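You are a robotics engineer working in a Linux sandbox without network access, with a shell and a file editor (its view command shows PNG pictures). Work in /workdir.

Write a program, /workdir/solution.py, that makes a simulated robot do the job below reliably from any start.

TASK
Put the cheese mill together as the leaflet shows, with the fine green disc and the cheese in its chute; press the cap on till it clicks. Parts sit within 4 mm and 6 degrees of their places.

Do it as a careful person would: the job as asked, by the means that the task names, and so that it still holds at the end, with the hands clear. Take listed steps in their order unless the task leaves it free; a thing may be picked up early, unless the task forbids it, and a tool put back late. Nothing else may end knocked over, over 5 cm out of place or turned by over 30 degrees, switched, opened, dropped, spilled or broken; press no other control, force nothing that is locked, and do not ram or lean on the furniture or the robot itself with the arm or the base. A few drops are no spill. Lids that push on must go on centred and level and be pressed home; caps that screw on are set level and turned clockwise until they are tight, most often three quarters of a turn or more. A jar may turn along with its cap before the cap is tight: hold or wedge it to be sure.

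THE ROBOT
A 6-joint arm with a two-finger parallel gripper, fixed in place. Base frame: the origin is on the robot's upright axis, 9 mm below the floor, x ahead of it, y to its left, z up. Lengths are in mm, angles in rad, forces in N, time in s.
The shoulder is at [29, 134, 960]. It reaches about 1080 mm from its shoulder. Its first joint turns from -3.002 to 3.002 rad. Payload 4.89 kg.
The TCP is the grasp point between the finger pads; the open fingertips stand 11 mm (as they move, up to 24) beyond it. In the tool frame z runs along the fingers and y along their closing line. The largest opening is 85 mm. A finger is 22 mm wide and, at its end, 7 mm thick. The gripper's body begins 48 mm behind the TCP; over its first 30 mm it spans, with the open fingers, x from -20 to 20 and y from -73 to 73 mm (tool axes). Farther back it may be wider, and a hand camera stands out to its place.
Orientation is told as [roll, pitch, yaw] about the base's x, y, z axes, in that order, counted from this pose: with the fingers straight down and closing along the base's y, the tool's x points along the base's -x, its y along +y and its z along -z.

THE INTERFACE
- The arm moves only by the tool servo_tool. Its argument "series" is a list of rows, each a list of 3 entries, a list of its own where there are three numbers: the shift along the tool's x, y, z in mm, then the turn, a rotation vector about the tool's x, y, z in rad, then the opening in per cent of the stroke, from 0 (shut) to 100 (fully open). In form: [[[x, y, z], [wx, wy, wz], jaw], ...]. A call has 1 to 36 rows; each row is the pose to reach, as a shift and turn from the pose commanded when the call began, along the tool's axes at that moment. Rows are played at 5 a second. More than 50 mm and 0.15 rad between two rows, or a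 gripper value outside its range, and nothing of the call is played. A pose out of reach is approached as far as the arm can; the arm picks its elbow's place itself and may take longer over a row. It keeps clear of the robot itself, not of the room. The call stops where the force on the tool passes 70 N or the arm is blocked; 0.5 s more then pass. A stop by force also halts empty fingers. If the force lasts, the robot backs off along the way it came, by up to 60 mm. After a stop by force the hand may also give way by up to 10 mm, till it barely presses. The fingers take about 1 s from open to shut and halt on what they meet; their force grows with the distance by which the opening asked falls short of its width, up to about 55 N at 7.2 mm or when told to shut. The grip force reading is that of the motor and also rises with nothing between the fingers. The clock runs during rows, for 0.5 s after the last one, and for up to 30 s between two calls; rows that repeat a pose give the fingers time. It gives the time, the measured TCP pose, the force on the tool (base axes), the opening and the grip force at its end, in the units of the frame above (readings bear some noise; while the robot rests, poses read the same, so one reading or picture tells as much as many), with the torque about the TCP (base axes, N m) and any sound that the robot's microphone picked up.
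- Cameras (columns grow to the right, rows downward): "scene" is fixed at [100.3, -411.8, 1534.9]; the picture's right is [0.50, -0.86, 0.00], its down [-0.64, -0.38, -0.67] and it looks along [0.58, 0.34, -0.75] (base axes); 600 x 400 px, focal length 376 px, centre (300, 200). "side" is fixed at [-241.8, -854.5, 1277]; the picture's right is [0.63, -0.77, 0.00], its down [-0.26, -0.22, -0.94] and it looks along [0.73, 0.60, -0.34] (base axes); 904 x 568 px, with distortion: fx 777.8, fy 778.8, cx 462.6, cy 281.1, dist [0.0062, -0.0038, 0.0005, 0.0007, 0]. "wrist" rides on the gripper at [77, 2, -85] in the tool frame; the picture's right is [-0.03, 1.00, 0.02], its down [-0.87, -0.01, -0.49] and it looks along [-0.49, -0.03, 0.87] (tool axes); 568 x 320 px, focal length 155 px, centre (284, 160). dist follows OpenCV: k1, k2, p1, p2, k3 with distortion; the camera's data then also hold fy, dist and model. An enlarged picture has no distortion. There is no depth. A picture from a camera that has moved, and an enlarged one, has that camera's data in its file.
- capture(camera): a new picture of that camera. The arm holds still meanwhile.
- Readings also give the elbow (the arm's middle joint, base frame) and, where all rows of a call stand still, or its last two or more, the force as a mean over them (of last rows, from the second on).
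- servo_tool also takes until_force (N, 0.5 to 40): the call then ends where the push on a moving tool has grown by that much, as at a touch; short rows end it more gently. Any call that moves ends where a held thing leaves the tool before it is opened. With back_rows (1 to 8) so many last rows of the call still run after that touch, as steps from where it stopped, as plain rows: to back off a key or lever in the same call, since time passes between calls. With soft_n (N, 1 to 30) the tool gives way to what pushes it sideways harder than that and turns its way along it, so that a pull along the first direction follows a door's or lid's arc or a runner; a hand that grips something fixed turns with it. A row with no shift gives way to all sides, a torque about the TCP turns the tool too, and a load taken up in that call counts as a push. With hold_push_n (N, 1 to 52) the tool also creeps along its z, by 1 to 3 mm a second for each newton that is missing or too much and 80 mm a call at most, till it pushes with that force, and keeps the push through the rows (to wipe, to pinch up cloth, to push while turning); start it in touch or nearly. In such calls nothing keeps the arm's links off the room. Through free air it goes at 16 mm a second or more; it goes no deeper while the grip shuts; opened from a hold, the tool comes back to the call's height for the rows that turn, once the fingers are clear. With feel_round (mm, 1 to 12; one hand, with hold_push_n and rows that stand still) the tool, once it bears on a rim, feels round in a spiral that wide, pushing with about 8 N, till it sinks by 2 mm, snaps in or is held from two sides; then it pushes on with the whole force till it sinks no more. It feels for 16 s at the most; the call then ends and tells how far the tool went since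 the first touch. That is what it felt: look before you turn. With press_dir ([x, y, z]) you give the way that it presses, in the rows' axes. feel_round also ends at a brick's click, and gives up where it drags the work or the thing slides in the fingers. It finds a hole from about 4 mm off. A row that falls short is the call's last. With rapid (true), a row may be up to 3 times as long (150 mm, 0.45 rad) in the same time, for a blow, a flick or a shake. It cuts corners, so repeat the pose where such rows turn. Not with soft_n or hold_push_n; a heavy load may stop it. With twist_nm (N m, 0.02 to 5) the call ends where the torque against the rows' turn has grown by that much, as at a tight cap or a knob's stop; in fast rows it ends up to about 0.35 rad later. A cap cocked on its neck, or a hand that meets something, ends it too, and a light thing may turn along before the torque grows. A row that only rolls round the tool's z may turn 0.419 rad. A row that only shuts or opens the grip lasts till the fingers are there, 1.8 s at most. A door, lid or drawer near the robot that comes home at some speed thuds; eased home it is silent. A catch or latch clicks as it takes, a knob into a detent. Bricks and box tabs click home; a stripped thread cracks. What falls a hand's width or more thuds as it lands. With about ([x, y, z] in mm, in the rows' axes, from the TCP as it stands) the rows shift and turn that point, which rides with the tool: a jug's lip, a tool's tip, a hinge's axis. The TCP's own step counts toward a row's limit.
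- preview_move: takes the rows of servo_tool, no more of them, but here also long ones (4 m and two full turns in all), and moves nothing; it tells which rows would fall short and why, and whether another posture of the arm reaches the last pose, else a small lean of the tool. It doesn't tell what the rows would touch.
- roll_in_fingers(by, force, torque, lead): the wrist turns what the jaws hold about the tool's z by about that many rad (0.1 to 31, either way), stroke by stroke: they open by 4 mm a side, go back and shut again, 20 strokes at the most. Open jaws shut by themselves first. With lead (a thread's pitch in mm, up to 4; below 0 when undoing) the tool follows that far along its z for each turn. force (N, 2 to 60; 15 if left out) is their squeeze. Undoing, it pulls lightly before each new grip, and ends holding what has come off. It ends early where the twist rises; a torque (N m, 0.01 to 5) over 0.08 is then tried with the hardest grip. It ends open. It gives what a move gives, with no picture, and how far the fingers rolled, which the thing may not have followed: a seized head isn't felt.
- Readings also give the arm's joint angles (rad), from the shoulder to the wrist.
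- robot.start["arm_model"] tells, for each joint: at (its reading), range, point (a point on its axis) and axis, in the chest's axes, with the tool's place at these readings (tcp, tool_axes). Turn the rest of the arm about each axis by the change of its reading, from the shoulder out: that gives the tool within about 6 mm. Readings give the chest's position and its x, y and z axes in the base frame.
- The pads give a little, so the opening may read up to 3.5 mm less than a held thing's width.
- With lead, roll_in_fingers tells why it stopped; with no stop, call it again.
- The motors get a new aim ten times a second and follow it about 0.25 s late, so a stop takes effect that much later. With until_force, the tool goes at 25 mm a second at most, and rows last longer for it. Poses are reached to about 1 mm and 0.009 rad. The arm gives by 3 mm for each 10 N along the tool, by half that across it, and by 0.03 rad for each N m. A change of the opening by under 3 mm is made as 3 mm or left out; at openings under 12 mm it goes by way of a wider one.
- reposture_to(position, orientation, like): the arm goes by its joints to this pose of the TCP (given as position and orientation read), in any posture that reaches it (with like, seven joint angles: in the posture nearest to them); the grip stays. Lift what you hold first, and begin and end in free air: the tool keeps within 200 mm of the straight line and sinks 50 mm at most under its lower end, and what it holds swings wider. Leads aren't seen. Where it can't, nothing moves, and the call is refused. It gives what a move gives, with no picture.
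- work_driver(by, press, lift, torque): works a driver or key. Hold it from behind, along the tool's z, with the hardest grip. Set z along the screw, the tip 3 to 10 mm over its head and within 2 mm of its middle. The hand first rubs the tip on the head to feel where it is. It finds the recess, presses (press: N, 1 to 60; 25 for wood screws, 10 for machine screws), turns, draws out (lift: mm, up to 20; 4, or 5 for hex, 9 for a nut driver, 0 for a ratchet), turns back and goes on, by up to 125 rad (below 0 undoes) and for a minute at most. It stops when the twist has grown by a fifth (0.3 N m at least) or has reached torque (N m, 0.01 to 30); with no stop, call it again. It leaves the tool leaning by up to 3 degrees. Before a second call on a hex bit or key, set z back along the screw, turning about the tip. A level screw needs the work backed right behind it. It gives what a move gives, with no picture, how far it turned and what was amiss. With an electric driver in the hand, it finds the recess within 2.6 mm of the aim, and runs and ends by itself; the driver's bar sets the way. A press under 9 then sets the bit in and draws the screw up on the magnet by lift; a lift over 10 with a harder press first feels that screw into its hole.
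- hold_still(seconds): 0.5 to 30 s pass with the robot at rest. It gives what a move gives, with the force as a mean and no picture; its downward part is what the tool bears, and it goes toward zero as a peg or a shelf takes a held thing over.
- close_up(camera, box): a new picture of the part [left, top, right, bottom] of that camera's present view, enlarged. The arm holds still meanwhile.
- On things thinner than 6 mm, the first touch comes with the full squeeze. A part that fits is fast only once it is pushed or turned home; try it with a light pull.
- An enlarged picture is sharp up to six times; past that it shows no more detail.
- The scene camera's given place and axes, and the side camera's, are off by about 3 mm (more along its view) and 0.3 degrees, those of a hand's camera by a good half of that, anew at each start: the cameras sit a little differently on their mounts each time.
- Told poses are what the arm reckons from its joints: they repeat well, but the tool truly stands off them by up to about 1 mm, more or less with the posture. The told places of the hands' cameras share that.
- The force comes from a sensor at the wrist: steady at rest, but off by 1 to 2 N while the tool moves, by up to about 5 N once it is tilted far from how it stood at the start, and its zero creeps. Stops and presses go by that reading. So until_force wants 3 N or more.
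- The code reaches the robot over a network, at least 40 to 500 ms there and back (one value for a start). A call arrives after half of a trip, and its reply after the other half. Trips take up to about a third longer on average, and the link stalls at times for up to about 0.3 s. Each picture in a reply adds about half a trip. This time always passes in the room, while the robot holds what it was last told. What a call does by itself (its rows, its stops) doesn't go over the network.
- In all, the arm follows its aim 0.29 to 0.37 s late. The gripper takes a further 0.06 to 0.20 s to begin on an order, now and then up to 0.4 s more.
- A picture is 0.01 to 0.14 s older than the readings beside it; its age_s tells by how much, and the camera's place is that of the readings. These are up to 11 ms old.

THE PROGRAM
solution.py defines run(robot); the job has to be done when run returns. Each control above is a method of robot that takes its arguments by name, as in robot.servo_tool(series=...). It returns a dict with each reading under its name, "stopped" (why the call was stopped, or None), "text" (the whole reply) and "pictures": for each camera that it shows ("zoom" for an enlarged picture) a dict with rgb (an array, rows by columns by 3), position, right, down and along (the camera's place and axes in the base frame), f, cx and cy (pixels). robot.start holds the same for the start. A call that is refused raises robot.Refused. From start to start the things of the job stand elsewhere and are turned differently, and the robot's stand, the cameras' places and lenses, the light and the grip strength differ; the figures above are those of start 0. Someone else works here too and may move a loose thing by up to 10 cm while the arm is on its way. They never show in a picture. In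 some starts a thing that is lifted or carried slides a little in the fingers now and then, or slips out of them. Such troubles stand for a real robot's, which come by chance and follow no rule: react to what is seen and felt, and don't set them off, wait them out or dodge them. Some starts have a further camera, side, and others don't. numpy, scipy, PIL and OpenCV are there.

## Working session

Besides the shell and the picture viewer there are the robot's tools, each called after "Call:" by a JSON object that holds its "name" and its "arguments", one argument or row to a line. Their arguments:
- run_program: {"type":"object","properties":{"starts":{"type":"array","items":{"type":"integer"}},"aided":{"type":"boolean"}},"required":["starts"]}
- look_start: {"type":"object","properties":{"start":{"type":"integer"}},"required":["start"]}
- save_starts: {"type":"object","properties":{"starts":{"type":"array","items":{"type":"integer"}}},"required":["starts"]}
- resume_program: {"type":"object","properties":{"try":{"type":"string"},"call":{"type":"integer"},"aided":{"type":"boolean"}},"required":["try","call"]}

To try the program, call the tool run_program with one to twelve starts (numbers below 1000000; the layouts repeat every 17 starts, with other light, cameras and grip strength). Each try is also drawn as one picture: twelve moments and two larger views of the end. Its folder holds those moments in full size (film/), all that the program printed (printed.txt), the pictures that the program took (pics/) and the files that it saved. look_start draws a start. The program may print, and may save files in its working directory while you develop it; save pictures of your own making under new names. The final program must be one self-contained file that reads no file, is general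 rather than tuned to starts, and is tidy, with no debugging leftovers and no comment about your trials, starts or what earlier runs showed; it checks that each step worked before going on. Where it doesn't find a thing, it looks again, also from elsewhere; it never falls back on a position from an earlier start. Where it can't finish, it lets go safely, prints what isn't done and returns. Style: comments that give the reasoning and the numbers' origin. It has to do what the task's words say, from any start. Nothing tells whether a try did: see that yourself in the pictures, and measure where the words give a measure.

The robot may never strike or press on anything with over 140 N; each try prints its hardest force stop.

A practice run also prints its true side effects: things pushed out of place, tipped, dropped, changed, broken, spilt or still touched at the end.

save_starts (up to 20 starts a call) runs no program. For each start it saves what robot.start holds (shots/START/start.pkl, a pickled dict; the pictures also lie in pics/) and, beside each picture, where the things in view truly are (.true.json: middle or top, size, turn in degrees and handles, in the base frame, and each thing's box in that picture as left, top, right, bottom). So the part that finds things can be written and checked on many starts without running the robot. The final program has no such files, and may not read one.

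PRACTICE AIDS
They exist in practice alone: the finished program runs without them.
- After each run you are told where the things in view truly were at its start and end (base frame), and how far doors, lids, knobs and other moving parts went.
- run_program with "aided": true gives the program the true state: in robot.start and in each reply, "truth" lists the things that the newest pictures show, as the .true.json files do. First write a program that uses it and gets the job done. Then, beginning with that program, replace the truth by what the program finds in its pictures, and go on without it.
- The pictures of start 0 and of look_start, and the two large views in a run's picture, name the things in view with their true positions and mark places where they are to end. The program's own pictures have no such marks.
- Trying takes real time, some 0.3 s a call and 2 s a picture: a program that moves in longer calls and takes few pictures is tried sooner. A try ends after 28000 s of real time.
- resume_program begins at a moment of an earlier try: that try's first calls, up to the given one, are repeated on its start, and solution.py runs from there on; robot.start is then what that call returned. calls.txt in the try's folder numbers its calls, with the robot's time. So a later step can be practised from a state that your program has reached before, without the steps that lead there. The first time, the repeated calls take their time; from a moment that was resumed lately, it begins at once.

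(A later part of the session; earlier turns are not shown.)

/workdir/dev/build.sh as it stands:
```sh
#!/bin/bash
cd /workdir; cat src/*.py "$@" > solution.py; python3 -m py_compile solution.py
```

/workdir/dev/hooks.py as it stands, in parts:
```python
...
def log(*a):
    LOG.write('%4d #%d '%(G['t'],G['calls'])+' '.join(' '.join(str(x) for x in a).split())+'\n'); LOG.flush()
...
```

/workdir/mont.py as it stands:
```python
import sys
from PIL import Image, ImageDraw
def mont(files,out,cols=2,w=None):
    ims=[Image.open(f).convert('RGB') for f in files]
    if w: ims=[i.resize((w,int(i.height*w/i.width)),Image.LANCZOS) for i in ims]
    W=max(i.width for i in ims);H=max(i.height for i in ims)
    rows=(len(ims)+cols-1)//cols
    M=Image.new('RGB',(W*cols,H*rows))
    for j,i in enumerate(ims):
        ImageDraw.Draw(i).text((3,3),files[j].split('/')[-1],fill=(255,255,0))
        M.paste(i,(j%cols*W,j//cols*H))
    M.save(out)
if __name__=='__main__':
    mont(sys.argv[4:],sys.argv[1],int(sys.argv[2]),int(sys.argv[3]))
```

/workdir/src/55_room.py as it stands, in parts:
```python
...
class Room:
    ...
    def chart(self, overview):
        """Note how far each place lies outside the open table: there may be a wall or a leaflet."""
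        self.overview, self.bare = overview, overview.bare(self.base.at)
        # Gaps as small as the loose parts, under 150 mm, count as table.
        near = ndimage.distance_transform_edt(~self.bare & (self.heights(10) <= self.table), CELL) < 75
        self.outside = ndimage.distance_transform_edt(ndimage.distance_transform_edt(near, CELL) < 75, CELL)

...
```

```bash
        fits = [Fit(part.shape, guess @ spin(way), pictures, slack, frame, self.room.screens(part), widths=WIDE)
                for way in ways]
        return max(fits, key=lambda fit: fit.score)

    def standing(self, part, guess, pivot, pictures, span, slack=STANDING):
        """The fit of a part that stands within span of a guess, turned any way about a pivot."""
        count = 1 if len(part.turns) == 24 else int(part.shape.radius * 2 / len(part.turns))
        search = Search(part.shape, pivot, pictures, self.room.screens(part), self.room.table - 10 * slack[2])
        guess = search.level(guess, span, 2.5, np.arange(count) * 2 * np.pi / count / len(part.turns))
        return self.fit(part, guess, pictures, slack)

    def marks(self, part, foot):
        """Where the overview shows a part's mark, on the open table and not on another part."""
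        room = self.room
        allowed = (room.outside < 30) & (room.heights(5, part) <= room.table)
        return room.overview.marks(part.mark, room.table + foot + part.mark.at[2], allowed)

    def find_standing(self, part, foot=0.0, slack=STANDING):
        """Look at a part's marks from 430 mm, which keeps the hand over the leaflets; true if it is found."""
        for place in self.marks(part, foot):
            reach = length((part.shape.points - part.mark.at)[:, :2]).max()
            pictures = self.look(np.array([place, place - UP * part.mark.at]), reach + 20, 430)
            if pictures:
                fit = self.standing(part, shift(*place - part.mark.at), place, pictures, 15, slack)
                if fit.score > FOUND:
                    part.at = fit.at
                    return True
        return False

    def find_base(self):
        """Find the base about where the scene camera looks, and with it the table's height."""
        base, scene = self.room.base, Picture(self.robot.start["pictures"]["scene"])
        for aside, higher in ((0, 0), (-0.3, 30), (0.3, -30)):
            centre = scene.on_level(scene.centre * (1, 1 + aside), self.room.table + higher)
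            for place in self.overview(centre).marks(base.mark, centre[2] + base.mark.at[2], True):
                pictures = self.look(place[None], 110, 450) if length(place - centre) < 300 else []
                if pictures:
                    fit = self.standing(base, shift(*place - base.mark.at), place, pictures, 15, (10, 10, 20, 0, 0, 0.1))
                    if fit.score > FOUND:
                        base.at, self.room.table = fit.at, fit.at[2, 3]
                        return pictures
        raise GiveUp("the mill's base was not found")

    def calibrate(self, pictures):
        """Refine the base and the camera's seat together; only leaning views tell their heights apart."""
        base = self.room.base
        for side, lean in ((-1.5, 0), (-1.5, 0.45), (0, 0.5), (0, 0), (0, -0.2), (1.5, 0), (1.5, 0.45), (1.5, -0.4)):
            yaw = self.arm.azimuth(base.middle) + side
            view = self.eyes.view(base.middle, yaw, 240, -lean * heading(yaw + np.pi / 2))
            if self.arm.reaches(view, self.room.table) and self.arm.move(view):
                pictures.append(self.eyes.snap(base.points, 12))
        for _ in range(2):
            fit = Fit(BASE, base.at, pictures, (5, 5, 8, 0, 0, 0.05), mount_slack=[2, 2, 5, 0.004, 0.004, 0.004],
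                      widths=(10, *WIDE))
            self.eyes.correction = self.eyes.correction @ fit.mount
            base.at = self.fit(base, fit.at, pictures, (1, 1, 1, 0, 0, 0.05)).at
        if fit.score < FOUND:
            raise GiveUp("the mill's base could not be measured")
        base.fitted, self.room.table, self.centre = True, base.at[2, 3], base.at[:3, 3]

    def find_rack(self):
        """The crank's red knob leads to the rack, and the rack's holes to the bare steel parts."""
        room, crank, rack = self.room, self.room.named("crank"), self.room.rack
        if not self.find_standing(crank, 22.7, (3, 3, 0.5, 0.05, 0.05, 0.06)):
            return
        peg = np.r_[crank.at[:2, 3], room.table]
        guess = self.standing(rack, shift(*peg) @ shift(-99.5), peg, self.look(peg[None], 240, 430), 3).at
        pictures = self.look(apply(guess, np.vstack([RACK.points, RACK.points + 100 * UP])), 10, 400, lean=0.2)
        fit = self.fit(rack, guess, pictures, STANDING)
        if fit.score < 0.4:
            return
        rack.at = fit.at
        for hole in (-100, -52, -4, 44):
            fits = [(self.fit(part, rack.at @ shift(hole, 0, foot), pictures, STANDING), part)
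                    for shape, foot in ((LEG, 4), (SPINDLE, 6))
                    for part in [p for p in room.parts if p.shape is shape and p.at is None][:1]]
            for fit, part in sorted(fits, key=lambda item: item[0].score)[-1:]:
                if fit.score > FOUND:
                    part.at = fit.at

    def survey(self):
        self.calibrate(self.find_base())
        room = self.room
        for turn in (0.0, 0.5):
            self.refresh(turn)
            if room.rack.at is None:
                self.find_rack()
            # Large parts first: their details can pass for small ones.
            for part in sorted(room.parts, key=lambda part: -part.shape.radius):
                if part.at is None and part.mark:
                    self.find_standing(part)
            if all(part.at is not None for part in room.parts):
                return

    def rests_there(self, part, at):
        """Whether a part at a pose touches something without being in it."""
        points = apply(at, part.shape.points)
        gap = min([points[:, 2].min() - self.room.table]
                  + [shape.distance(apply(inv(other), points)).min() for shape, other in self.room.screens(part)]
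                  + [part.shape.distance(apply(inv(at), self.room.points(part))).min()])
        return -2.5 < gap < 2

    def find_among(self, part, places):
        """Look from three sides for a part that lies anyhow with its core at one of the places."""
        pictures = [picture for side in (-1.9, 0, 1.9)
                    for picture in self.look(places, 10 + part.shape.radius / 2, 330, side, 0.2)]
        if len(pictures) < 2:
            return False
        search = Search(part.shape, places.mean(0), pictures, self.room.screens(part), self.room.table)
        fits = [self.fit(part, guess, pictures, FREE) for guess in search.anyhow(places, part.rests + [roll(np.pi)])]
        fits = [fit for fit in fits if fit.score > FOUND and self.rests_there(part, fit.at)]
        if fits:
            part.at = max(fits, key=lambda fit: (fit.score - 0.4) * np.sqrt(fit.count)).at
        return bool(fits)

    def find_again(self, part, lost):
        """Find a part that was last known at the pose lost: by what has changed, then by its colour."""
        room, earlier = self.room, self.room.overview
        cube = grid(*[ticks(-12, 12, 6)] * 3).reshape(-1, 3)
        for turn in (0.0, 0.5):
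            self.refresh(turn)
            options = []
            if lost is not None and turn == 0:
                last = apply(lost, part.shape.middle)
                ceiling = room.heights(30, part) + part.shape.radius
                options = room.overview.changes(earlier, room.screens(part), room.table, ceiling)
                options = sorted(options, key=lambda places: length((places - last)[:, :2]).min())[:5] + [last + cube]
            if any(self.find_among(part, places) for places in options):
                return
            if part.mark and (self.find_standing(part)
                              or any(self.find_among(part, place + cube * part.shape.radius / 15) for place in self.marks(part, 0))):
                return
        raise GiveUp(f"the {part.name} was not found")


E
cat > src/70_job.py <<'E'
# ----------------------------------------------------------------------------------------------
# The job
# ----------------------------------------------------------------------------------------------

# Where a part is tried next when it bears on a rim: rings about as far apart as the fits are loose.
PECKS = [np.zeros(3)] + [radius * heading(2.4 * k) for radius, count in ((0.9, 5), (1.8, 8)) for k in range(count)]


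class Job:
    def __init__(self, robot):
        self.robot, self.arm = robot, Arm(robot)
        self.eyes, self.room = Eyes(robot, self.arm), Room(self.arm)
        self.scout = Scout(robot, self.arm, self.eyes, self.room)
        self.held = self.grip = self.hold = self.lost = None

    def lose(self, part, why):
        self.lost = self.arm.tool @ self.hold if self.held else part.at
        self.held, part.at, part.fitted = None, None, False
        raise Setback(f"the {part.name} {why}")

    def carry(self, *goals, **options):
        """Move with the held part, and make sure that it is still there."""
        done = self.arm.move(*goals, **options)
        self.check_held()
        return done

    def check_held(self):
        # The pads give by up to 3.5 mm; empty fingers go on to the opening asked.
        empty = self.arm.opening < max(self.grip.width - 3.5, self.arm.jaw + 0.15)
        if empty or "left the tool" in (self.arm.reply["stopped"] or ""):
            self.robot.hold_still(seconds=3)
            self.arm.set_jaw(self.grip.opening)
            lost = self.arm.tool @ self.hold
            self.withdraw()
            self.hold = inv(self.arm.tool) @ lost
            self.lose(self.held, "is not in the fingers")

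    def withdraw(self):
        back = self.arm.tool @ shift(z=-30)
        self.arm.move(back, shift(z=30) @ back @ shift(z=-20), steps=(8, 20))

    def plan(self, part):
        """Choose grip and target: the seat if one grip can get there, else a better pose on the table."""
        room = self.room
        if part.shape is CHEESE:
            faces = [np.eye(4), roll(np.pi)] + [turn(side * np.pi / 2) for turn in (roll, pitch) for side in (-1, 1)]
            part.at = min((part.at @ shift(*CHEESE.middle) @ face @ shift(*-CHEESE.middle) for face in faces), key=tilt_of)
        if len(part.turns) == 24 and tilt_of(part.at) > 0.1:
            part.at = part.at @ spin(bearing(part.at[2]))      # so that some grips close level
        threaded = room.named("spindle") if part.guide == "spindle" else None
        seat = shift(z=part.drop) @ room.seat(part)
        choice = room.choose(part, [seat], threaded)
        if not choice and part.shape is CRANK:
            # A crank can't stand on the table: it goes on any way round and is then taken anew.
            choice = room.choose(part, [seat @ spin(k * np.pi / 2) for k in (1, 2, 3)], threaded)
        if choice:
            return (*choice, True)
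        for rest in part.rests:
            choice = room.choose(part, room.set_downs(part, rest, part.middle))
            if choice:
                return (*choice, False)
        raise GiveUp(f"the hand can't get at the {part.name} as it lies")

    def pick(self, part, grip):
        arm, room = self.arm, self.room
        tool = part.at @ grip.tool
        # The hand waits with its tips 12 mm short of the part, and higher than the cup is tall.
        back = max(36 - apply(inv(tool), part.points)[:, 2].min(), 24 + (room.table + 62 - tool[2, 3]) / -tool[2, 2])
        self.scout.go(tool @ shift(z=-back))
        arm.jaw = grip.opening
        # It looks again half way down, for someone may have moved the part by then.
        for left in (min(back, 28), 0):
            fit = self.scout.fit(part, part.at, [self.eyes.snap(part.points, 10)], STANDING)
            if fit.score < FOUND:
                self.withdraw()
                self.lose(part, "is not where it was")
            if length(turn_of(inv(part.at) @ fit.at)) > 1:
                part.at = fit.at
                self.withdraw()
                raise Setback(f"the {part.name} is turned otherwise than it seemed")
            part.at, tool = fit.at, fit.at @ grip.tool
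            arm.move(tool @ shift(z=-left - 5), tool @ shift(z=-left), steps=(4, 4 if left else 1.5), until_force=6)
            if arm.reply["stopped"] and length(arm.tool[:3, 3] - tool[:3, 3]) > 3:
                self.withdraw()
                self.lose(part, "could not be reached: the hand met something")
        if arm.reply["stopped"]:
            arm.move(shift(z=1) @ arm.tool)
        else:
            arm.settle(tool, (0, 0, 15))
        self.held, self.grip, self.hold = part, grip, inv(arm.tool) @ part.at
        self.shut(part, grip)
        self.check_held()
        if not self.carry(shift(z=35) @ arm.tool, steps=[5], until_force=12):
            self.let_go()
            self.lose(part, "is caught on something")

    def shut(self, part, grip):
        """Grip fully, but the cheese with under 7 N: the force grows by 7.6 N for each mm asked."""
        if part.shape is not CHEESE:
            self.arm.set_jaw(max(grip.width - 8, 0))
            return
        asked = grip.width - 0.7
        for _ in range(4):
            self.arm.set_jaw(asked)
            if self.arm.reply["finger_force"] > 3:
                return
            # The fingers make no change under 3 mm, so they open before they shut further.
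            self.arm.set_jaw(asked + 4)
            asked -= 0.4
        self.arm.set_jaw(asked)

    def let_go(self):
        arm = self.arm
        if arm.force[2] > 4:
            arm.move(shift(z=0.3 * (arm.force[2] - 2)) @ arm.tool)      # the arm gives 0.3 mm per N
        self.held.at = arm.tool @ self.hold
        self.held = None
        arm.set_jaw(self.grip.opening)
        self.withdraw()

    def measure_hold(self):
        """See how the part sits in the fingers. Between the pads it can slide and swing."""
        part = self.held
        picture = self.eyes.snap(apply(self.arm.tool @ self.hold, part.shape.points), 10)
        at, pads = picture.tool @ self.hold, picture.tool @ shift(z=14)
        firm = Fit(part.shape, at, [picture], (0.6, 0.6, 0.2, 0.01, 0.01, 0.02), pads)
        guesses = np.array([pads @ pose((x, 0, z), (0, swing, 0)) @ inv(pads) @ at for x, z, swing in
                            grid(ticks(-8, 8, 1), ticks(-6, 14, 1), ticks(-0.3, 0.3, 0.025)).reshape(-1, 3)])
        guess = guesses[Search(part.shape, pads[:3, 3], [picture], [], 0).rate(guesses, 0.7).argmax()]
        slid = max((Fit(part.shape, start, [picture], (3, 0.6, 3, 0.015, 0.08, 0.05), pads, widths=WIDE)
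                    for start in (at, guess)), key=lambda fit: fit.score)
        # One picture tells little about the distance, so a slide is believed only if it fits clearly better.
        fit = slid if slid.score > firm.score + 0.05 else firm
        self.hold = inv(picture.tool) @ fit.at
        return fit.score > FOUND

    def measure_mill(self):
        """See where the parts fitted so far stand now, from the very pose in which the next goes on."""
        room = self.room
        fitted = [part for part in room.parts if part.fitted]
        mill = joined([(part.shape, inv(room.base.at) @ part.at) for part in fitted])
        for span in (0, 120):
            picture = self.eyes.snap(apply(room.base.at, mill.points), 5 + span)
            screens = [(self.held.shape, picture.tool @ self.hold)] if self.held else []
            guess = room.base.at
            if span:
                guess = Search(mill, guess[:3, 3], [picture], screens, room.table).level(guess, span, 3, ticks(-0.5, 0.5, 0.05))
            fit = Fit(mill, guess, [picture], (3, 3, 0.2, 0, 0, 0.03), screens=screens, widths=WIDE[1:])
            if fit.score > FOUND:
                moved = fit.at @ inv(room.base.at)
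                for part in fitted:
                    part.at = moved @ part.at
                return True
        return False

    def travel(self, target):
        if not self.carry(*self.room.route(target @ inv(self.hold), self.grip.width, self.held, self.hold), steps=[22] * 200):
            raise Setback(f"the {self.held.name} met something on its way")

    def insert(self, part, turn):
        """Lower the held part onto its seat; false if it bears on something above that."""
        arm, room = self.arm, self.room

        def over(height, aside=np.zeros(3)):
            return shift(*aside + height * UP) @ room.seat(part) @ turn

        def height():
            return (arm.tool @ self.hold)[2, 3] - room.seat(part)[2, 3]

        def sink():
            # A stop comes 0.3 s late, so it goes at 5 mm/s where it is likely to touch.
            now, end = height(), part.drop or -3
            legs = [(z, step) for z, step in ((part.entry - 5, 1), (end + 16, 3), (end, 1)) if end <= z < now]
            legs = [leg for leg in legs if leg[0] <= legs[0][0]]
            self.carry(*[shift(z=z - now) @ arm.tool for z, _ in legs], steps=[step for _, step in legs], until_force=5)
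            return height() < part.drop + (5 if part.shape is CAP else 2)

        for _ in range(4):
            if length((arm.tool @ self.hold - over(part.entry + 15))[:3, 3]) > 8:
                self.travel(over(part.entry + 15))
            if not (self.measure_hold() and self.measure_mill()):
                return False
            if apart(arm.tool @ self.hold, over(0)) < 8:
                break
        self.carry(over(part.entry + 12) @ inv(self.hold))
        start = part.entry + 3
        for aside in PECKS:
            self.carry(over(start, aside) @ inv(self.hold), steps=[5])
            arm.settle(over(start, aside) @ inv(self.hold), self.hold[:3, 3])
            if sink():
                return True
            if part.shape in (LEG, SPINDLE):
                # These have only 0.4 mm of play, less than the arm's steps; their holes don't give way.
                arm.play([np.eye(4)] * 2, hold_push_n=8, feel_round=3, press_dir=(-arm.tool[2, :3]).tolist())
                self.check_held()
                if height() < 2 or sink():
                    return True
                break
            start = height() + 3
            self.carry(shift(z=3) @ arm.tool)
        self.carry(shift(z=part.entry + 15 - height()) @ arm.tool, steps=[4], until_force=15)
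        return False

    def set_down(self, target):
        self.travel(shift(z=20) @ target)
        self.measure_hold()
        self.carry(*[shift(z=z) @ target @ inv(self.hold) for z in (18, 6, -5)], steps=(4, 4, 1), until_force=4)
        self.let_go()

    def put_aside(self):
        """Put the held part on the table, turned as nearly as it can rest to how it is held."""
        at = self.arm.tool @ self.hold
        rest = max((rest @ turn for rest in self.held.rests for turn in self.held.turns), key=lambda rest: rest[2, :3] @ at[2, :3])
        points = self.room.points(self.held)
        self.set_down(min(self.room.set_downs(self.held, rest, at[:3, 3]),
                          key=lambda target: min(self.room.cost(target @ inv(self.hold), self.grip.opening, points), 99)
                          + length(turn_of(inv(at) @ target))))

    def press_cap(self, cap):
        """Press the cap with the shut fingertips till it clicks; push fits take up to 49 N."""
        arm, room = self.arm, self.room
        top = apply(cap.at, (0, 0, 17)) + tip_length(0) * UP
        points = room.points(cap, room.named("spindle"))
        tool = min((upright(top, yaw) @ DOWN for yaw in np.arange(12) * np.pi / 6), key=lambda t: room.cost(t, 0, points))
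        self.scout.go(shift(z=40) @ tool)
        arm.set_jaw(0)
        arm.move(shift(z=5) @ tool, steps=[4], until_force=6)
        arm.settle(shift(z=5) @ tool, (0, 0, tip_length(0)))
        arm.move(shift(z=-15) @ arm.tool, steps=[1], until_force=5)
        clicked = arm.clicked()
        for force in (20, 35, 52):
            if not clicked:
                arm.play([np.eye(4)] * 10, hold_push_n=force)
                clicked = arm.clicked()
        self.withdraw()
        return clicked

    def check_seat(self, part):
        """Look from two sides whether a part sits within 3 mm and 5 degrees of its seat."""
        lean = 0.05 if part.shape is CHEESE else 0.3      # the cheese shows only down the chute
        pictures = [picture for side in (-0.8, 0.8) for picture in self.scout.look(part.points, 15, 270, side, lean)]
        seat = self.room.seat(part)
        part.fitted = True
        fit = self.scout.fit(part, seat, pictures, (2, 2, 2, 0.03, 0.03, 0.06))
        miss = inv(seat) @ fit.at
        turned = tilt_of(miss) if len(part.turns) == 24 else length(turn_of(miss))
        if fit.score < 0.5 or length(apply(miss, part.shape.middle) - part.shape.middle) > 3.2 or turned > 0.09:
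            self.lose(part, "does not sit on its seat")
        part.at = fit.at

    def fit_once(self, part):
        if part.at is None:
            self.scout.find_again(part, self.lost)
        self.scout.refresh()
        grip, part.at, target, seating = self.plan(part)
        turn = spin(yaw_of(inv(self.room.seat(part)) @ target))
        self.pick(part, grip)
        self.measure_hold()
        if not seating:
            self.set_down(target)
            self.lose(part, "was put down to be taken anew")
        if not self.insert(part, turn):
            self.put_aside()
            self.lose(part, "would not go on")
        self.let_go()
        self.check_seat(part)

    def fit(self, part):
        self.lost = None
        for _ in range(8):
            try:
                if self.held:
                    self.put_aside()
                return self.fit_once(part)
            except Setback as setback:
                print(f"Trying again: {setback}.")
        raise GiveUp(f"the {part.name} could not be fitted")

    def assemble(self):
        self.scout.survey()
        for part in self.room.parts[1:]:
            self.fit(part)
        cap = self.room.named("cap")
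        if not (self.press_cap(cap) or self.press_cap(cap)):
            raise GiveUp("no click was heard from the cap")
        self.check_seat(cap)


def run(robot):
    job = Job(robot)
    try:
        job.assemble()
        print("The cheese mill is put together.")
    except (GiveUp, Setback, robot.Refused) as reason:
        missing = ", ".join(part.name for part in job.room.parts if not part.fitted)
        print(f"Not finished: {reason}. Not fitted: {missing or 'nothing'}.")
E
cat > dev/hooks.py <<'E'
import pickle, time, traceback, sys
from PIL import Image
np.set_printoptions(suppress=True, linewidth=250, precision=1)
NAMES={'base':'cheese mill base','leg':'mill leg','cup':'catch cup','housing':'mill housing','spindle':'mill spindle','green disc':'fine shredding disc','lid':'mill lid','cheese':'cheese cube','pusher':'cheese pusher','crank':'mill crank','cap':'spindle cap'}
LOG=open('log.txt','w'); G={'n':0,'t':0,'calls':0}
def log(*a):
    LOG.write('%4d #%d '%(G['t'],G['calls'])+' '.join(' '.join(str(x) for x in a).split())+'\n'); LOG.flush()
_print=print
def print(*a): log('PRINT',*a); _print(*a)
def six(m): return '%s %s'%(m[:3,3],np.degrees(turn_of(m)).round(1))
def desc(part,at): return 'mid %s tilt %.0f yaw %.0f'%(apply(at,part.shape.middle),np.degrees(tilt_of(at)),np.degrees(yaw_of(at)))
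def show(tag,p,items,screens=()):
    im=np.clip(p.rgb,0,255).astype(np.uint8).copy()
    for sh,at in items:
        for u in np.rint(p.outline(sh,at,screens)[1]).astype(int): im[u[1]:u[1]+2,u[0]:u[0]+2]=(0,255,0)
    G['n']+=1; Image.fromarray(im).save('v%03d_%s.jpg'%(G['n'],tag.replace(' ','')),quality=90); return 'v%03d'%G['n']
def hook(cls,name):
    old=getattr(cls,name)
    def deco(f): setattr(cls,name,lambda self,*a,**k: f(lambda: old(self,*a,**k),self,*a,**k))
    return deco
@hook(Arm,'play')
def _(go,self,rows,**k):
    go(); r=self.reply; G['t']=r['time']
    heard=[l for l in r['text'].split('\n') if l.startswith('heard')]
    if r['stopped'] or heard or 'hold_push_n' in k:
        j=G.get('job'); rel=six(inv(j.room.seat(j.held))@self.tool@j.hold) if j and j.held else self.tool[:3,3]
        log('  stop',[f.name for f in traceback.extract_stack() if f.name not in('_','<lambda>','move','carry','play')][-1],k.get('hold_push_n',''),rel,self.force,self.opening,(r['stopped'] or '')[11:55],*heard)
@hook(Scout,'fit')
def _(go,self,part,guess,pictures,slack):
    f=go(); who=[x.name for x in traceback.extract_stack() if x.name not in('_','<lambda>')][-1]
    v=show(part.name+'_'+who,pictures[0],[(part.shape,f.at)],self.room.screens(part)) if pictures else 'nopic'
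    log('  fit',who,part.name,'%.2f'%f.score,f.count,desc(part,f.at) if who in('standing','find_among','find_rack') else six(inv(guess)@f.at),v); return f
@hook(Job,'measure_hold')
def _(go,self):
    h=self.hold; r=go(); log('  hold',r,six(shift(z=-14)@self.hold@inv(h)@shift(z=14)),self.arm.opening,self.arm.reply['finger_force'],G['scores'][-3:],show(self.held.name+'_hold',G['pic'],[(self.held.shape,G['pic'].tool@self.hold)])); return r
@hook(Job,'measure_mill')
def _(go,self):
    h=self.room.base.at; r=go(); log('  mill',r,six(inv(h)@self.room.base.at),G['scores'][-1]); return r
@hook(Fit,'__init__')
def _(go,self,*a,**k): go(); G.setdefault('scores',[]).append(round(float(self.score),2))
@hook(Eyes,'zoom')
def _(go,self,box): G['pic']=go(); return G['pic']
@hook(Job,'plan')
def _(go,self,part):
    t=time.process_time(); r=go(); g,a,b,s=r
    log('PLAN',part.name,'seat' if s else 'TABLE',desc(part,a),'grip',g.tool[:3,3],'w',g.width,'lean %.0f %.0f'%tuple(np.degrees(tilt_of(x@g.tool@DOWN)) for x in(a,b)),'cost %.1f %.1f'%(g.cost,self.room.cost(a@g.tool,g.opening,self.room.points(part))),'cpu %.0f'%(time.process_time()-t)); return r
@hook(Job,'__init__')
def _(go,self,robot): go(); G['job']=self
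@hook(Scout,'survey')
def _(go,self):
    try: go()
    finally:
        r=self.room; log('SURVEY',[p.name for p in r.parts if p.at is None],r.table,six(self.eyes.correction))
        if r.overview:
            pl=list(r.overview.plans(r.table)); im=sum(c*s[...,None] for c,s in pl)/np.maximum(sum(s*1 for c,s in pl),1)[...,None]
            im[r.bare^ndimage.binary_erosion(r.bare)]=(0,255,0); im[(r.outside>0)&(r.outside<4)]=(255,0,255); Image.fromarray(np.uint8(np.clip(im,0,255))[::-1,::-1]).save('chart.png')
def pack(p): return dict(rgb=np.uint8(p.rgb),f=p.f,centre=p.centre,camera=p.camera,tool=p.tool)
def truth(self,part):
    out=[]
    for cam in('wrist','scene'):
        for t in self.robot.capture(camera=cam).get('truth',[]):
            if t['name']==NAMES[part.name] and not any(q.at is not None and q is not part and q.name==part.name and length(q.middle-t['centre'])<6 for q in self.room.parts): out.append(t)
    return out[:1]
@hook(Overview,'changes')
def _(go,self,earlier,*a):
    r=go(); log('  changes',[(len(c),c.mean(0).round()) for c in r][:8]); G['ov']=([pack(p) for p in earlier.pictures],[pack(p) for p in self.pictures],self.corner+PLAN_REACH); return r
@hook(Search,'anyhow')
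def _(go,self,places,*a):
    G.setdefault('hunts',[]).append((places,[pack(p) for p in self.pictures])); t=time.process_time(); r=go(); log('  hunt at',places.mean(0),len(places),'cpu %.0f'%(time.process_time()-t)); return r
@hook(Scout,'find_again')
def _(go,self,part,*a):
    G['hunts']=[]; G['ov']=None; log('FIND',part.name)
    try: return go()
    finally:
        T=truth(self,part) if 'truth' in self.robot.start else []
        log('FOUND',part.name,desc(part,part.at) if part.at is not None else None,'TRUTH',[(t['centre'],t['tilt'],t['yaw']) for t in T])
        G['n']+=1; pickle.dump(dict(index=self.room.parts.index(part),ats=[p.at for p in self.room.parts],fitted=[p.fitted for p in self.room.parts],rack=self.room.rack.at,table=self.room.table,truth=T,hunts=G['hunts'],ov=G['ov'],lost=a),open('case%03d.pkl'%G['n'],'wb'))
class Counting:
    def __init__(self,robot): self.r=robot; self.start=robot.start; self.Refused=robot.Refused
    def __getattr__(self,n):
        def f(**k): G['calls']+=1; return getattr(self.r,n)(**k)
        return f
_run=run
def run(robot):
    try: _run(Counting(robot))
    finally: log('END cpu %.0f'%time.process_time())
E
python3 - <<'E'
s=open('/workdir/src/40_arm.py').read()
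s=s.replace('''    def set_jaw''','''    def clicked(self):
        heard = [line for line in self.reply["text"].splitlines() if line.startswith("heard")]
        return any("snap" in line or "click" in line for line in heard)

    def set_jaw''')
open('/workdir/src/40_arm.py','w').write(s)
E
dev/build.sh dev/hooks.py; cd /tmp && time python3 -c "
exec(open('/workdir/dev/tools.py').read())
k=kit(); print([(p.name,len(p.grips),len(p.shape.points),round(p.shape.radius)) for p in k], len(hand_hull(30).points),len(hand_shape(30).points))"
```

```text
[('base', 0, 4134, 90), ('leg', 536, 290, 60), ('leg', 536, 290, 60), ('leg', 536, 290, 60), ('cup', 124, 974, 52), ('housing', 372, 1068, 88), ('spindle', 536, 312, 54), ('green disc', 80, 964, 51), ('lid', 256, 922, 89), ('cheese', 128, 100, 18), ('pusher', 318, 233, 27), ('crank', 1072, 407, 57), ('cap', 96, 130, 14)] 8426 5145
real	0m0.957s
user	0m0.885s
sys	0m0.103s
```

Call:
{"name": "run_program", "arguments": {
  "starts": [1,4],
  "aided": true
}}

```text
start 1: the program ran to its end; ended at 235 s after 103 calls; force stops 0; side effects: none; picture: runs/009_start1/film.png
truly, at the start (base frame, mm): cheese mill base middle [624.0, -304.0, 762.0], turned -140.0 degrees; mill leg middle [819.0, -36.0, 807.0], turned 103.0 degrees; mill leg middle [852.0, -71.0, 807.0], turned 17.0 degrees; mill leg middle [885.0, -106.0, 807.0], turned 131.0 degrees; catch cup middle [387.0, -238.0, 767.0], turned -131.0 degrees; mill housing middle [685.0, -77.0, 754.0], turned -166.0 degrees; mill spindle middle [918.0, -141.0, 803.0], turned -131.0 degrees; fine shredding disc middle [301.0, -361.0, 752.0], turned 141.0 degrees; mill lid middle [803.0, -220.0, 761.0], turned -124.0 degrees; cheese cube middle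 [362.0, -471.0, 754.0], turned 80.0 degrees; cheese pusher middle [451.0, -358.0, 761.0], turned 125.0 degrees; mill crank middle [976.0, -204.0, 808.0], turned -47.0 degrees; spindle cap middle [436.0, -594.0, 752.0], turned -48.0 degrees; coarse shredding disc middle [530.0, -483.0, 752.0], turned -176.0 degrees; cheese mill leaflet middle [832.0, -461.0, 874.0], turned -143.0 degrees
truly, at the end (base frame, mm): cheese mill base middle [624.0, -304.0, 762.0], turned -140.0 degrees; mill leg middle [819.0, -36.0, 807.0], turned 103.0 degrees; mill leg middle [852.0, -71.0, 807.0], turned 17.0 degrees; mill leg middle [885.0, -106.0, 807.0], turned 131.0 degrees; catch cup middle [387.0, -238.0, 767.0], turned -131.0 degrees; mill housing middle [685.0, -77.0, 754.0], turned -166.0 degrees; mill spindle middle [918.0, -141.0, 803.0], turned -131.0 degrees; fine shredding disc middle [301.0, -361.0, 752.0], turned 141.0 degrees; mill lid middle [803.0, -220.0, 761.0], turned -124.0 degrees; cheese cube middle [362.0, -471.0, 754.0], turned 80.0 degrees; cheese pusher middle [451.0, -358.0, 761.0], turned 125.0 degrees; mill crank middle [976.0, -204.0, 808.0], turned -47.0 degrees; spindle cap middle [436.0, -594.0, 752.0], turned -48.0 degrees
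Not finished: the leg was not found. Not fitted: leg, leg, leg, cup, housing, spindle, green disc, lid, cheese, pusher, crank, cap.

start 4: the program ran to its end; ended at 212 s after 99 calls; force stops 0; side effects: none; picture: runs/009_start4/film.png
truly, at the start (base frame, mm): cheese mill base middle [678.0, 17.0, 765.0], turned -139.0 degrees; mill leg middle [805.0, 328.0, 809.0], turned -145.0 degrees; mill leg middle [843.0, 299.0, 809.0], turned 176.0 degrees; mill leg middle [882.0, 271.0, 809.0], turned 84.0 degrees; catch cup middle [558.0, -89.0, 770.0], turned -133.0 degrees; mill housing middle [916.0, 101.0, 757.0], turned -107.0 degrees; mill spindle middle [921.0, 243.0, 806.0], turned 35.0 degrees; fine shredding disc middle [485.0, -181.0, 755.0], turned -102.0 degrees; mill lid middle [740.0, 182.0, 764.0], turned -129.0 degrees; cheese cube middle [675.0, -278.0, 757.0], turned -93.0 degrees; cheese pusher middle [830.0, -60.0, 764.0], turned -94.0 degrees; mill crank middle [989.0, 192.0, 811.0], turned -36.0 degrees; spindle cap middle [624.0, -130.0, 754.0], turned -6.0 degrees
truly, at the end (base frame, mm): cheese mill base middle [678.0, 17.0, 765.0], turned -139.0 degrees; mill leg middle [805.0, 328.0, 809.0], turned -145.0 degrees; mill leg middle [843.0, 299.0, 809.0], turned 176.0 degrees; mill leg middle [882.0, 271.0, 809.0], turned 84.0 degrees; catch cup middle [558.0, -89.0, 770.0], turned -133.0 degrees; mill housing middle [916.0, 101.0, 757.0], turned -107.0 degrees; mill spindle middle [921.0, 243.0, 806.0], turned 35.0 degrees; fine shredding disc middle [485.0, -181.0, 755.0], turned -102.0 degrees; mill lid middle [740.0, 182.0, 764.0], turned -129.0 degrees; cheese cube middle [675.0, -278.0, 757.0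], turned -93.0 degrees; cheese pusher middle [830.0, -60.0, 764.0], turned -94.0 degrees; mill crank middle [989.0, 192.0, 811.0], turned -36.0 degrees; spindle cap middle [624.0, -130.0, 754.0], turned -6.0 degrees
Not finished: the leg was not found. Not fitted: leg, leg, leg, cup, housing, spindle, green disc, lid, cheese, pusher, crank, cap.
```

```bash
cd /workdir
cat runs/009_start1/log.txt | cut -c1-150; cat runs/009_start4/log.txt | cut -c1-150 | head -8; python3 mont.py pics/a.png 3 500 runs/009_start[14]/chart.png $(ls runs/009_start1/v*{crank,rack}*.jpg | head -4)
```

```text
  18 #8 fit standing base 0.95 634 mid [ 626.2 -302.4 761.5] tilt 0 yaw -140 v001
  46 #24 fit calibrate base 0.94 5680 [ 0. 0. -0.] [0. 0. 0.] v002
  46 #24 fit calibrate base 0.94 5680 [ 0. 0. -0.] [0. 0. 0.] v003
  74 #33 fit standing crank 0.81 339 mid [ 975.1 -203.9 808.9] tilt 3 yaw -47 v004
  77 #35 fit standing rack 0.35 214 mid [ 885. -251.9 753.5] tilt 0 yaw 47 v005
  80 #37 fit find_rack rack 0.27 213 mid [ 885.7 -253.3 753.6] tilt 0 yaw 45 v006
  90 #39 fit standing lid 0.40 643 mid [ 292.4 -376.9 760.4] tilt 0 yaw 119 v007
  95 #41 fit standing lid 0.31 641 mid [ 519.3 -491.7 760.5] tilt 0 yaw 100 v008
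 100 #43 fit standing lid 0.94 613 mid [ 802.4 -220.6 760.6] tilt 0 yaw -124 v009
 104 #45 fit standing housing 0.90 786 mid [684.9 -77.2 753.8] tilt 0 yaw -166 v010
 111 #47 fit standing cup 0.49 211 mid [ 303.6 -352.6 766.1] tilt 0 yaw -0 v011
 115 #49 fit standing cup 0.37 211 mid [ 525.7 -471.2 766.5] tilt 0 yaw 0 v012
 119 #51 fit standing cup 0.32 244 mid [ 868.9 -354.9 766.3] tilt 0 yaw 0 v013
 123 #53 fit standing cup 0.29 239 mid [1078.4 -432. 766.3] tilt 0 yaw 0 v014
 129 #55 fit standing green disc 0.95 349 mid [ 301. -361.5 751.9] tilt 0 yaw -0 v015
 133 #57 fit standing pusher 0.80 120 mid [ 451.8 -359. 760.2] tilt 0 yaw 35 v016
 138 #59 fit standing cheese 0.49 186 mid [ 274.2 -536.7 753.6] tilt 0 yaw 42 v017
 145 #61 fit standing cheese 0.44 186 mid [ 918.2 -130.6 753.5] tilt 0 yaw 4 v018
 148 #63 fit standing cheese 0.43 188 mid [869.7 -94.8 753.5] tilt 0 yaw 75 v019
 152 #65 fit standing cap 0.74 16 mid [1044.2 -244.5 751.1] tilt 0 yaw 0 v020
 172 #73 fit standing crank 0.81 339 mid [ 974.9 -203.8 809. ] tilt 3 yaw -47 v021
 175 #75 fit standing rack 0.36 210 mid [ 884.4 -254.9 753.6] tilt 0 yaw 46 v022
 178 #77 fit find_rack rack 0.29 211 mid [ 886.3 -253.3 753.6] tilt 0 yaw 45 v023
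 184 #79 fit standing cup 0.38 211 mid [ 526.7 -474.5 766.1] tilt 0 yaw 0 v024
 188 #81 fit standing cup 0.83 211 mid [ 386.9 -238.2 767.6] tilt 1 yaw 0 v025
 192 #83 fit standing cheese 0.40 186 mid [ 196.3 -493.6 753.7] tilt 0 yaw 42 v026
 195 #85 fit standing cheese 0.34 186 mid [ 283.6 -546.6 753.6] tilt 0 yaw 42 v027
 198 #87 fit standing cheese 0.45 186 mid [ 230.9 -520.3 753.5] tilt 0 yaw 41 v028
 205 #89 fit standing cheese 0.50 147 mid [899.5 -94.8 753.6] tilt 0 yaw 56 v029
 205 #89 SURVEY ['leg', 'leg', 'leg', 'spindle', 'cheese'] 742.5228915507281 [-2.1 -0.8 -0.3] [-0. -0.1 -0.1]
 205 #89 FIND leg
 233 #103 FOUND leg None TRUTH [([819.0, -36.0, 807.0], 0, 103.0)]
 233 #103 PRINT Not finished: the leg was not found. Not fitted: leg, leg, leg, cup, housing, spindle, green disc, lid, cheese, pusher, crank, cap.
 233 #103 END cpu 23
  17 #8 fit standing base 0.95 650 mid [680.9 16.4 762.4] tilt 0 yaw -139 v001
  46 #24 fit calibrate base 0.92 5667 [0. 0. 0.] [-0. 0. 0.] v002
  46 #24 fit calibrate base 0.92 5667 [-0. -0. 0.] [-0. 0. -0.] v003
  73 #33 fit standing crank 0.79 342 mid [988.6 192.1 811.7] tilt 3 yaw -36 v004
  76 #35 fit standing rack 0.41 213 mid [896.4 136.2 756.4] tilt 0 yaw 54 v005
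  79 #37 fit find_rack rack 0.33 213 mid [895.8 136.9 756.4] tilt 0 yaw 55 v006
  83 #39 fit standing lid 0.95 618 mid [739.6 181.8 763.4] tilt 0 yaw -129 v007
  88 #41 fit standing housing 0.87 773 mid [916.2 100.2 756.1] tilt 0 yaw -107 v008
```

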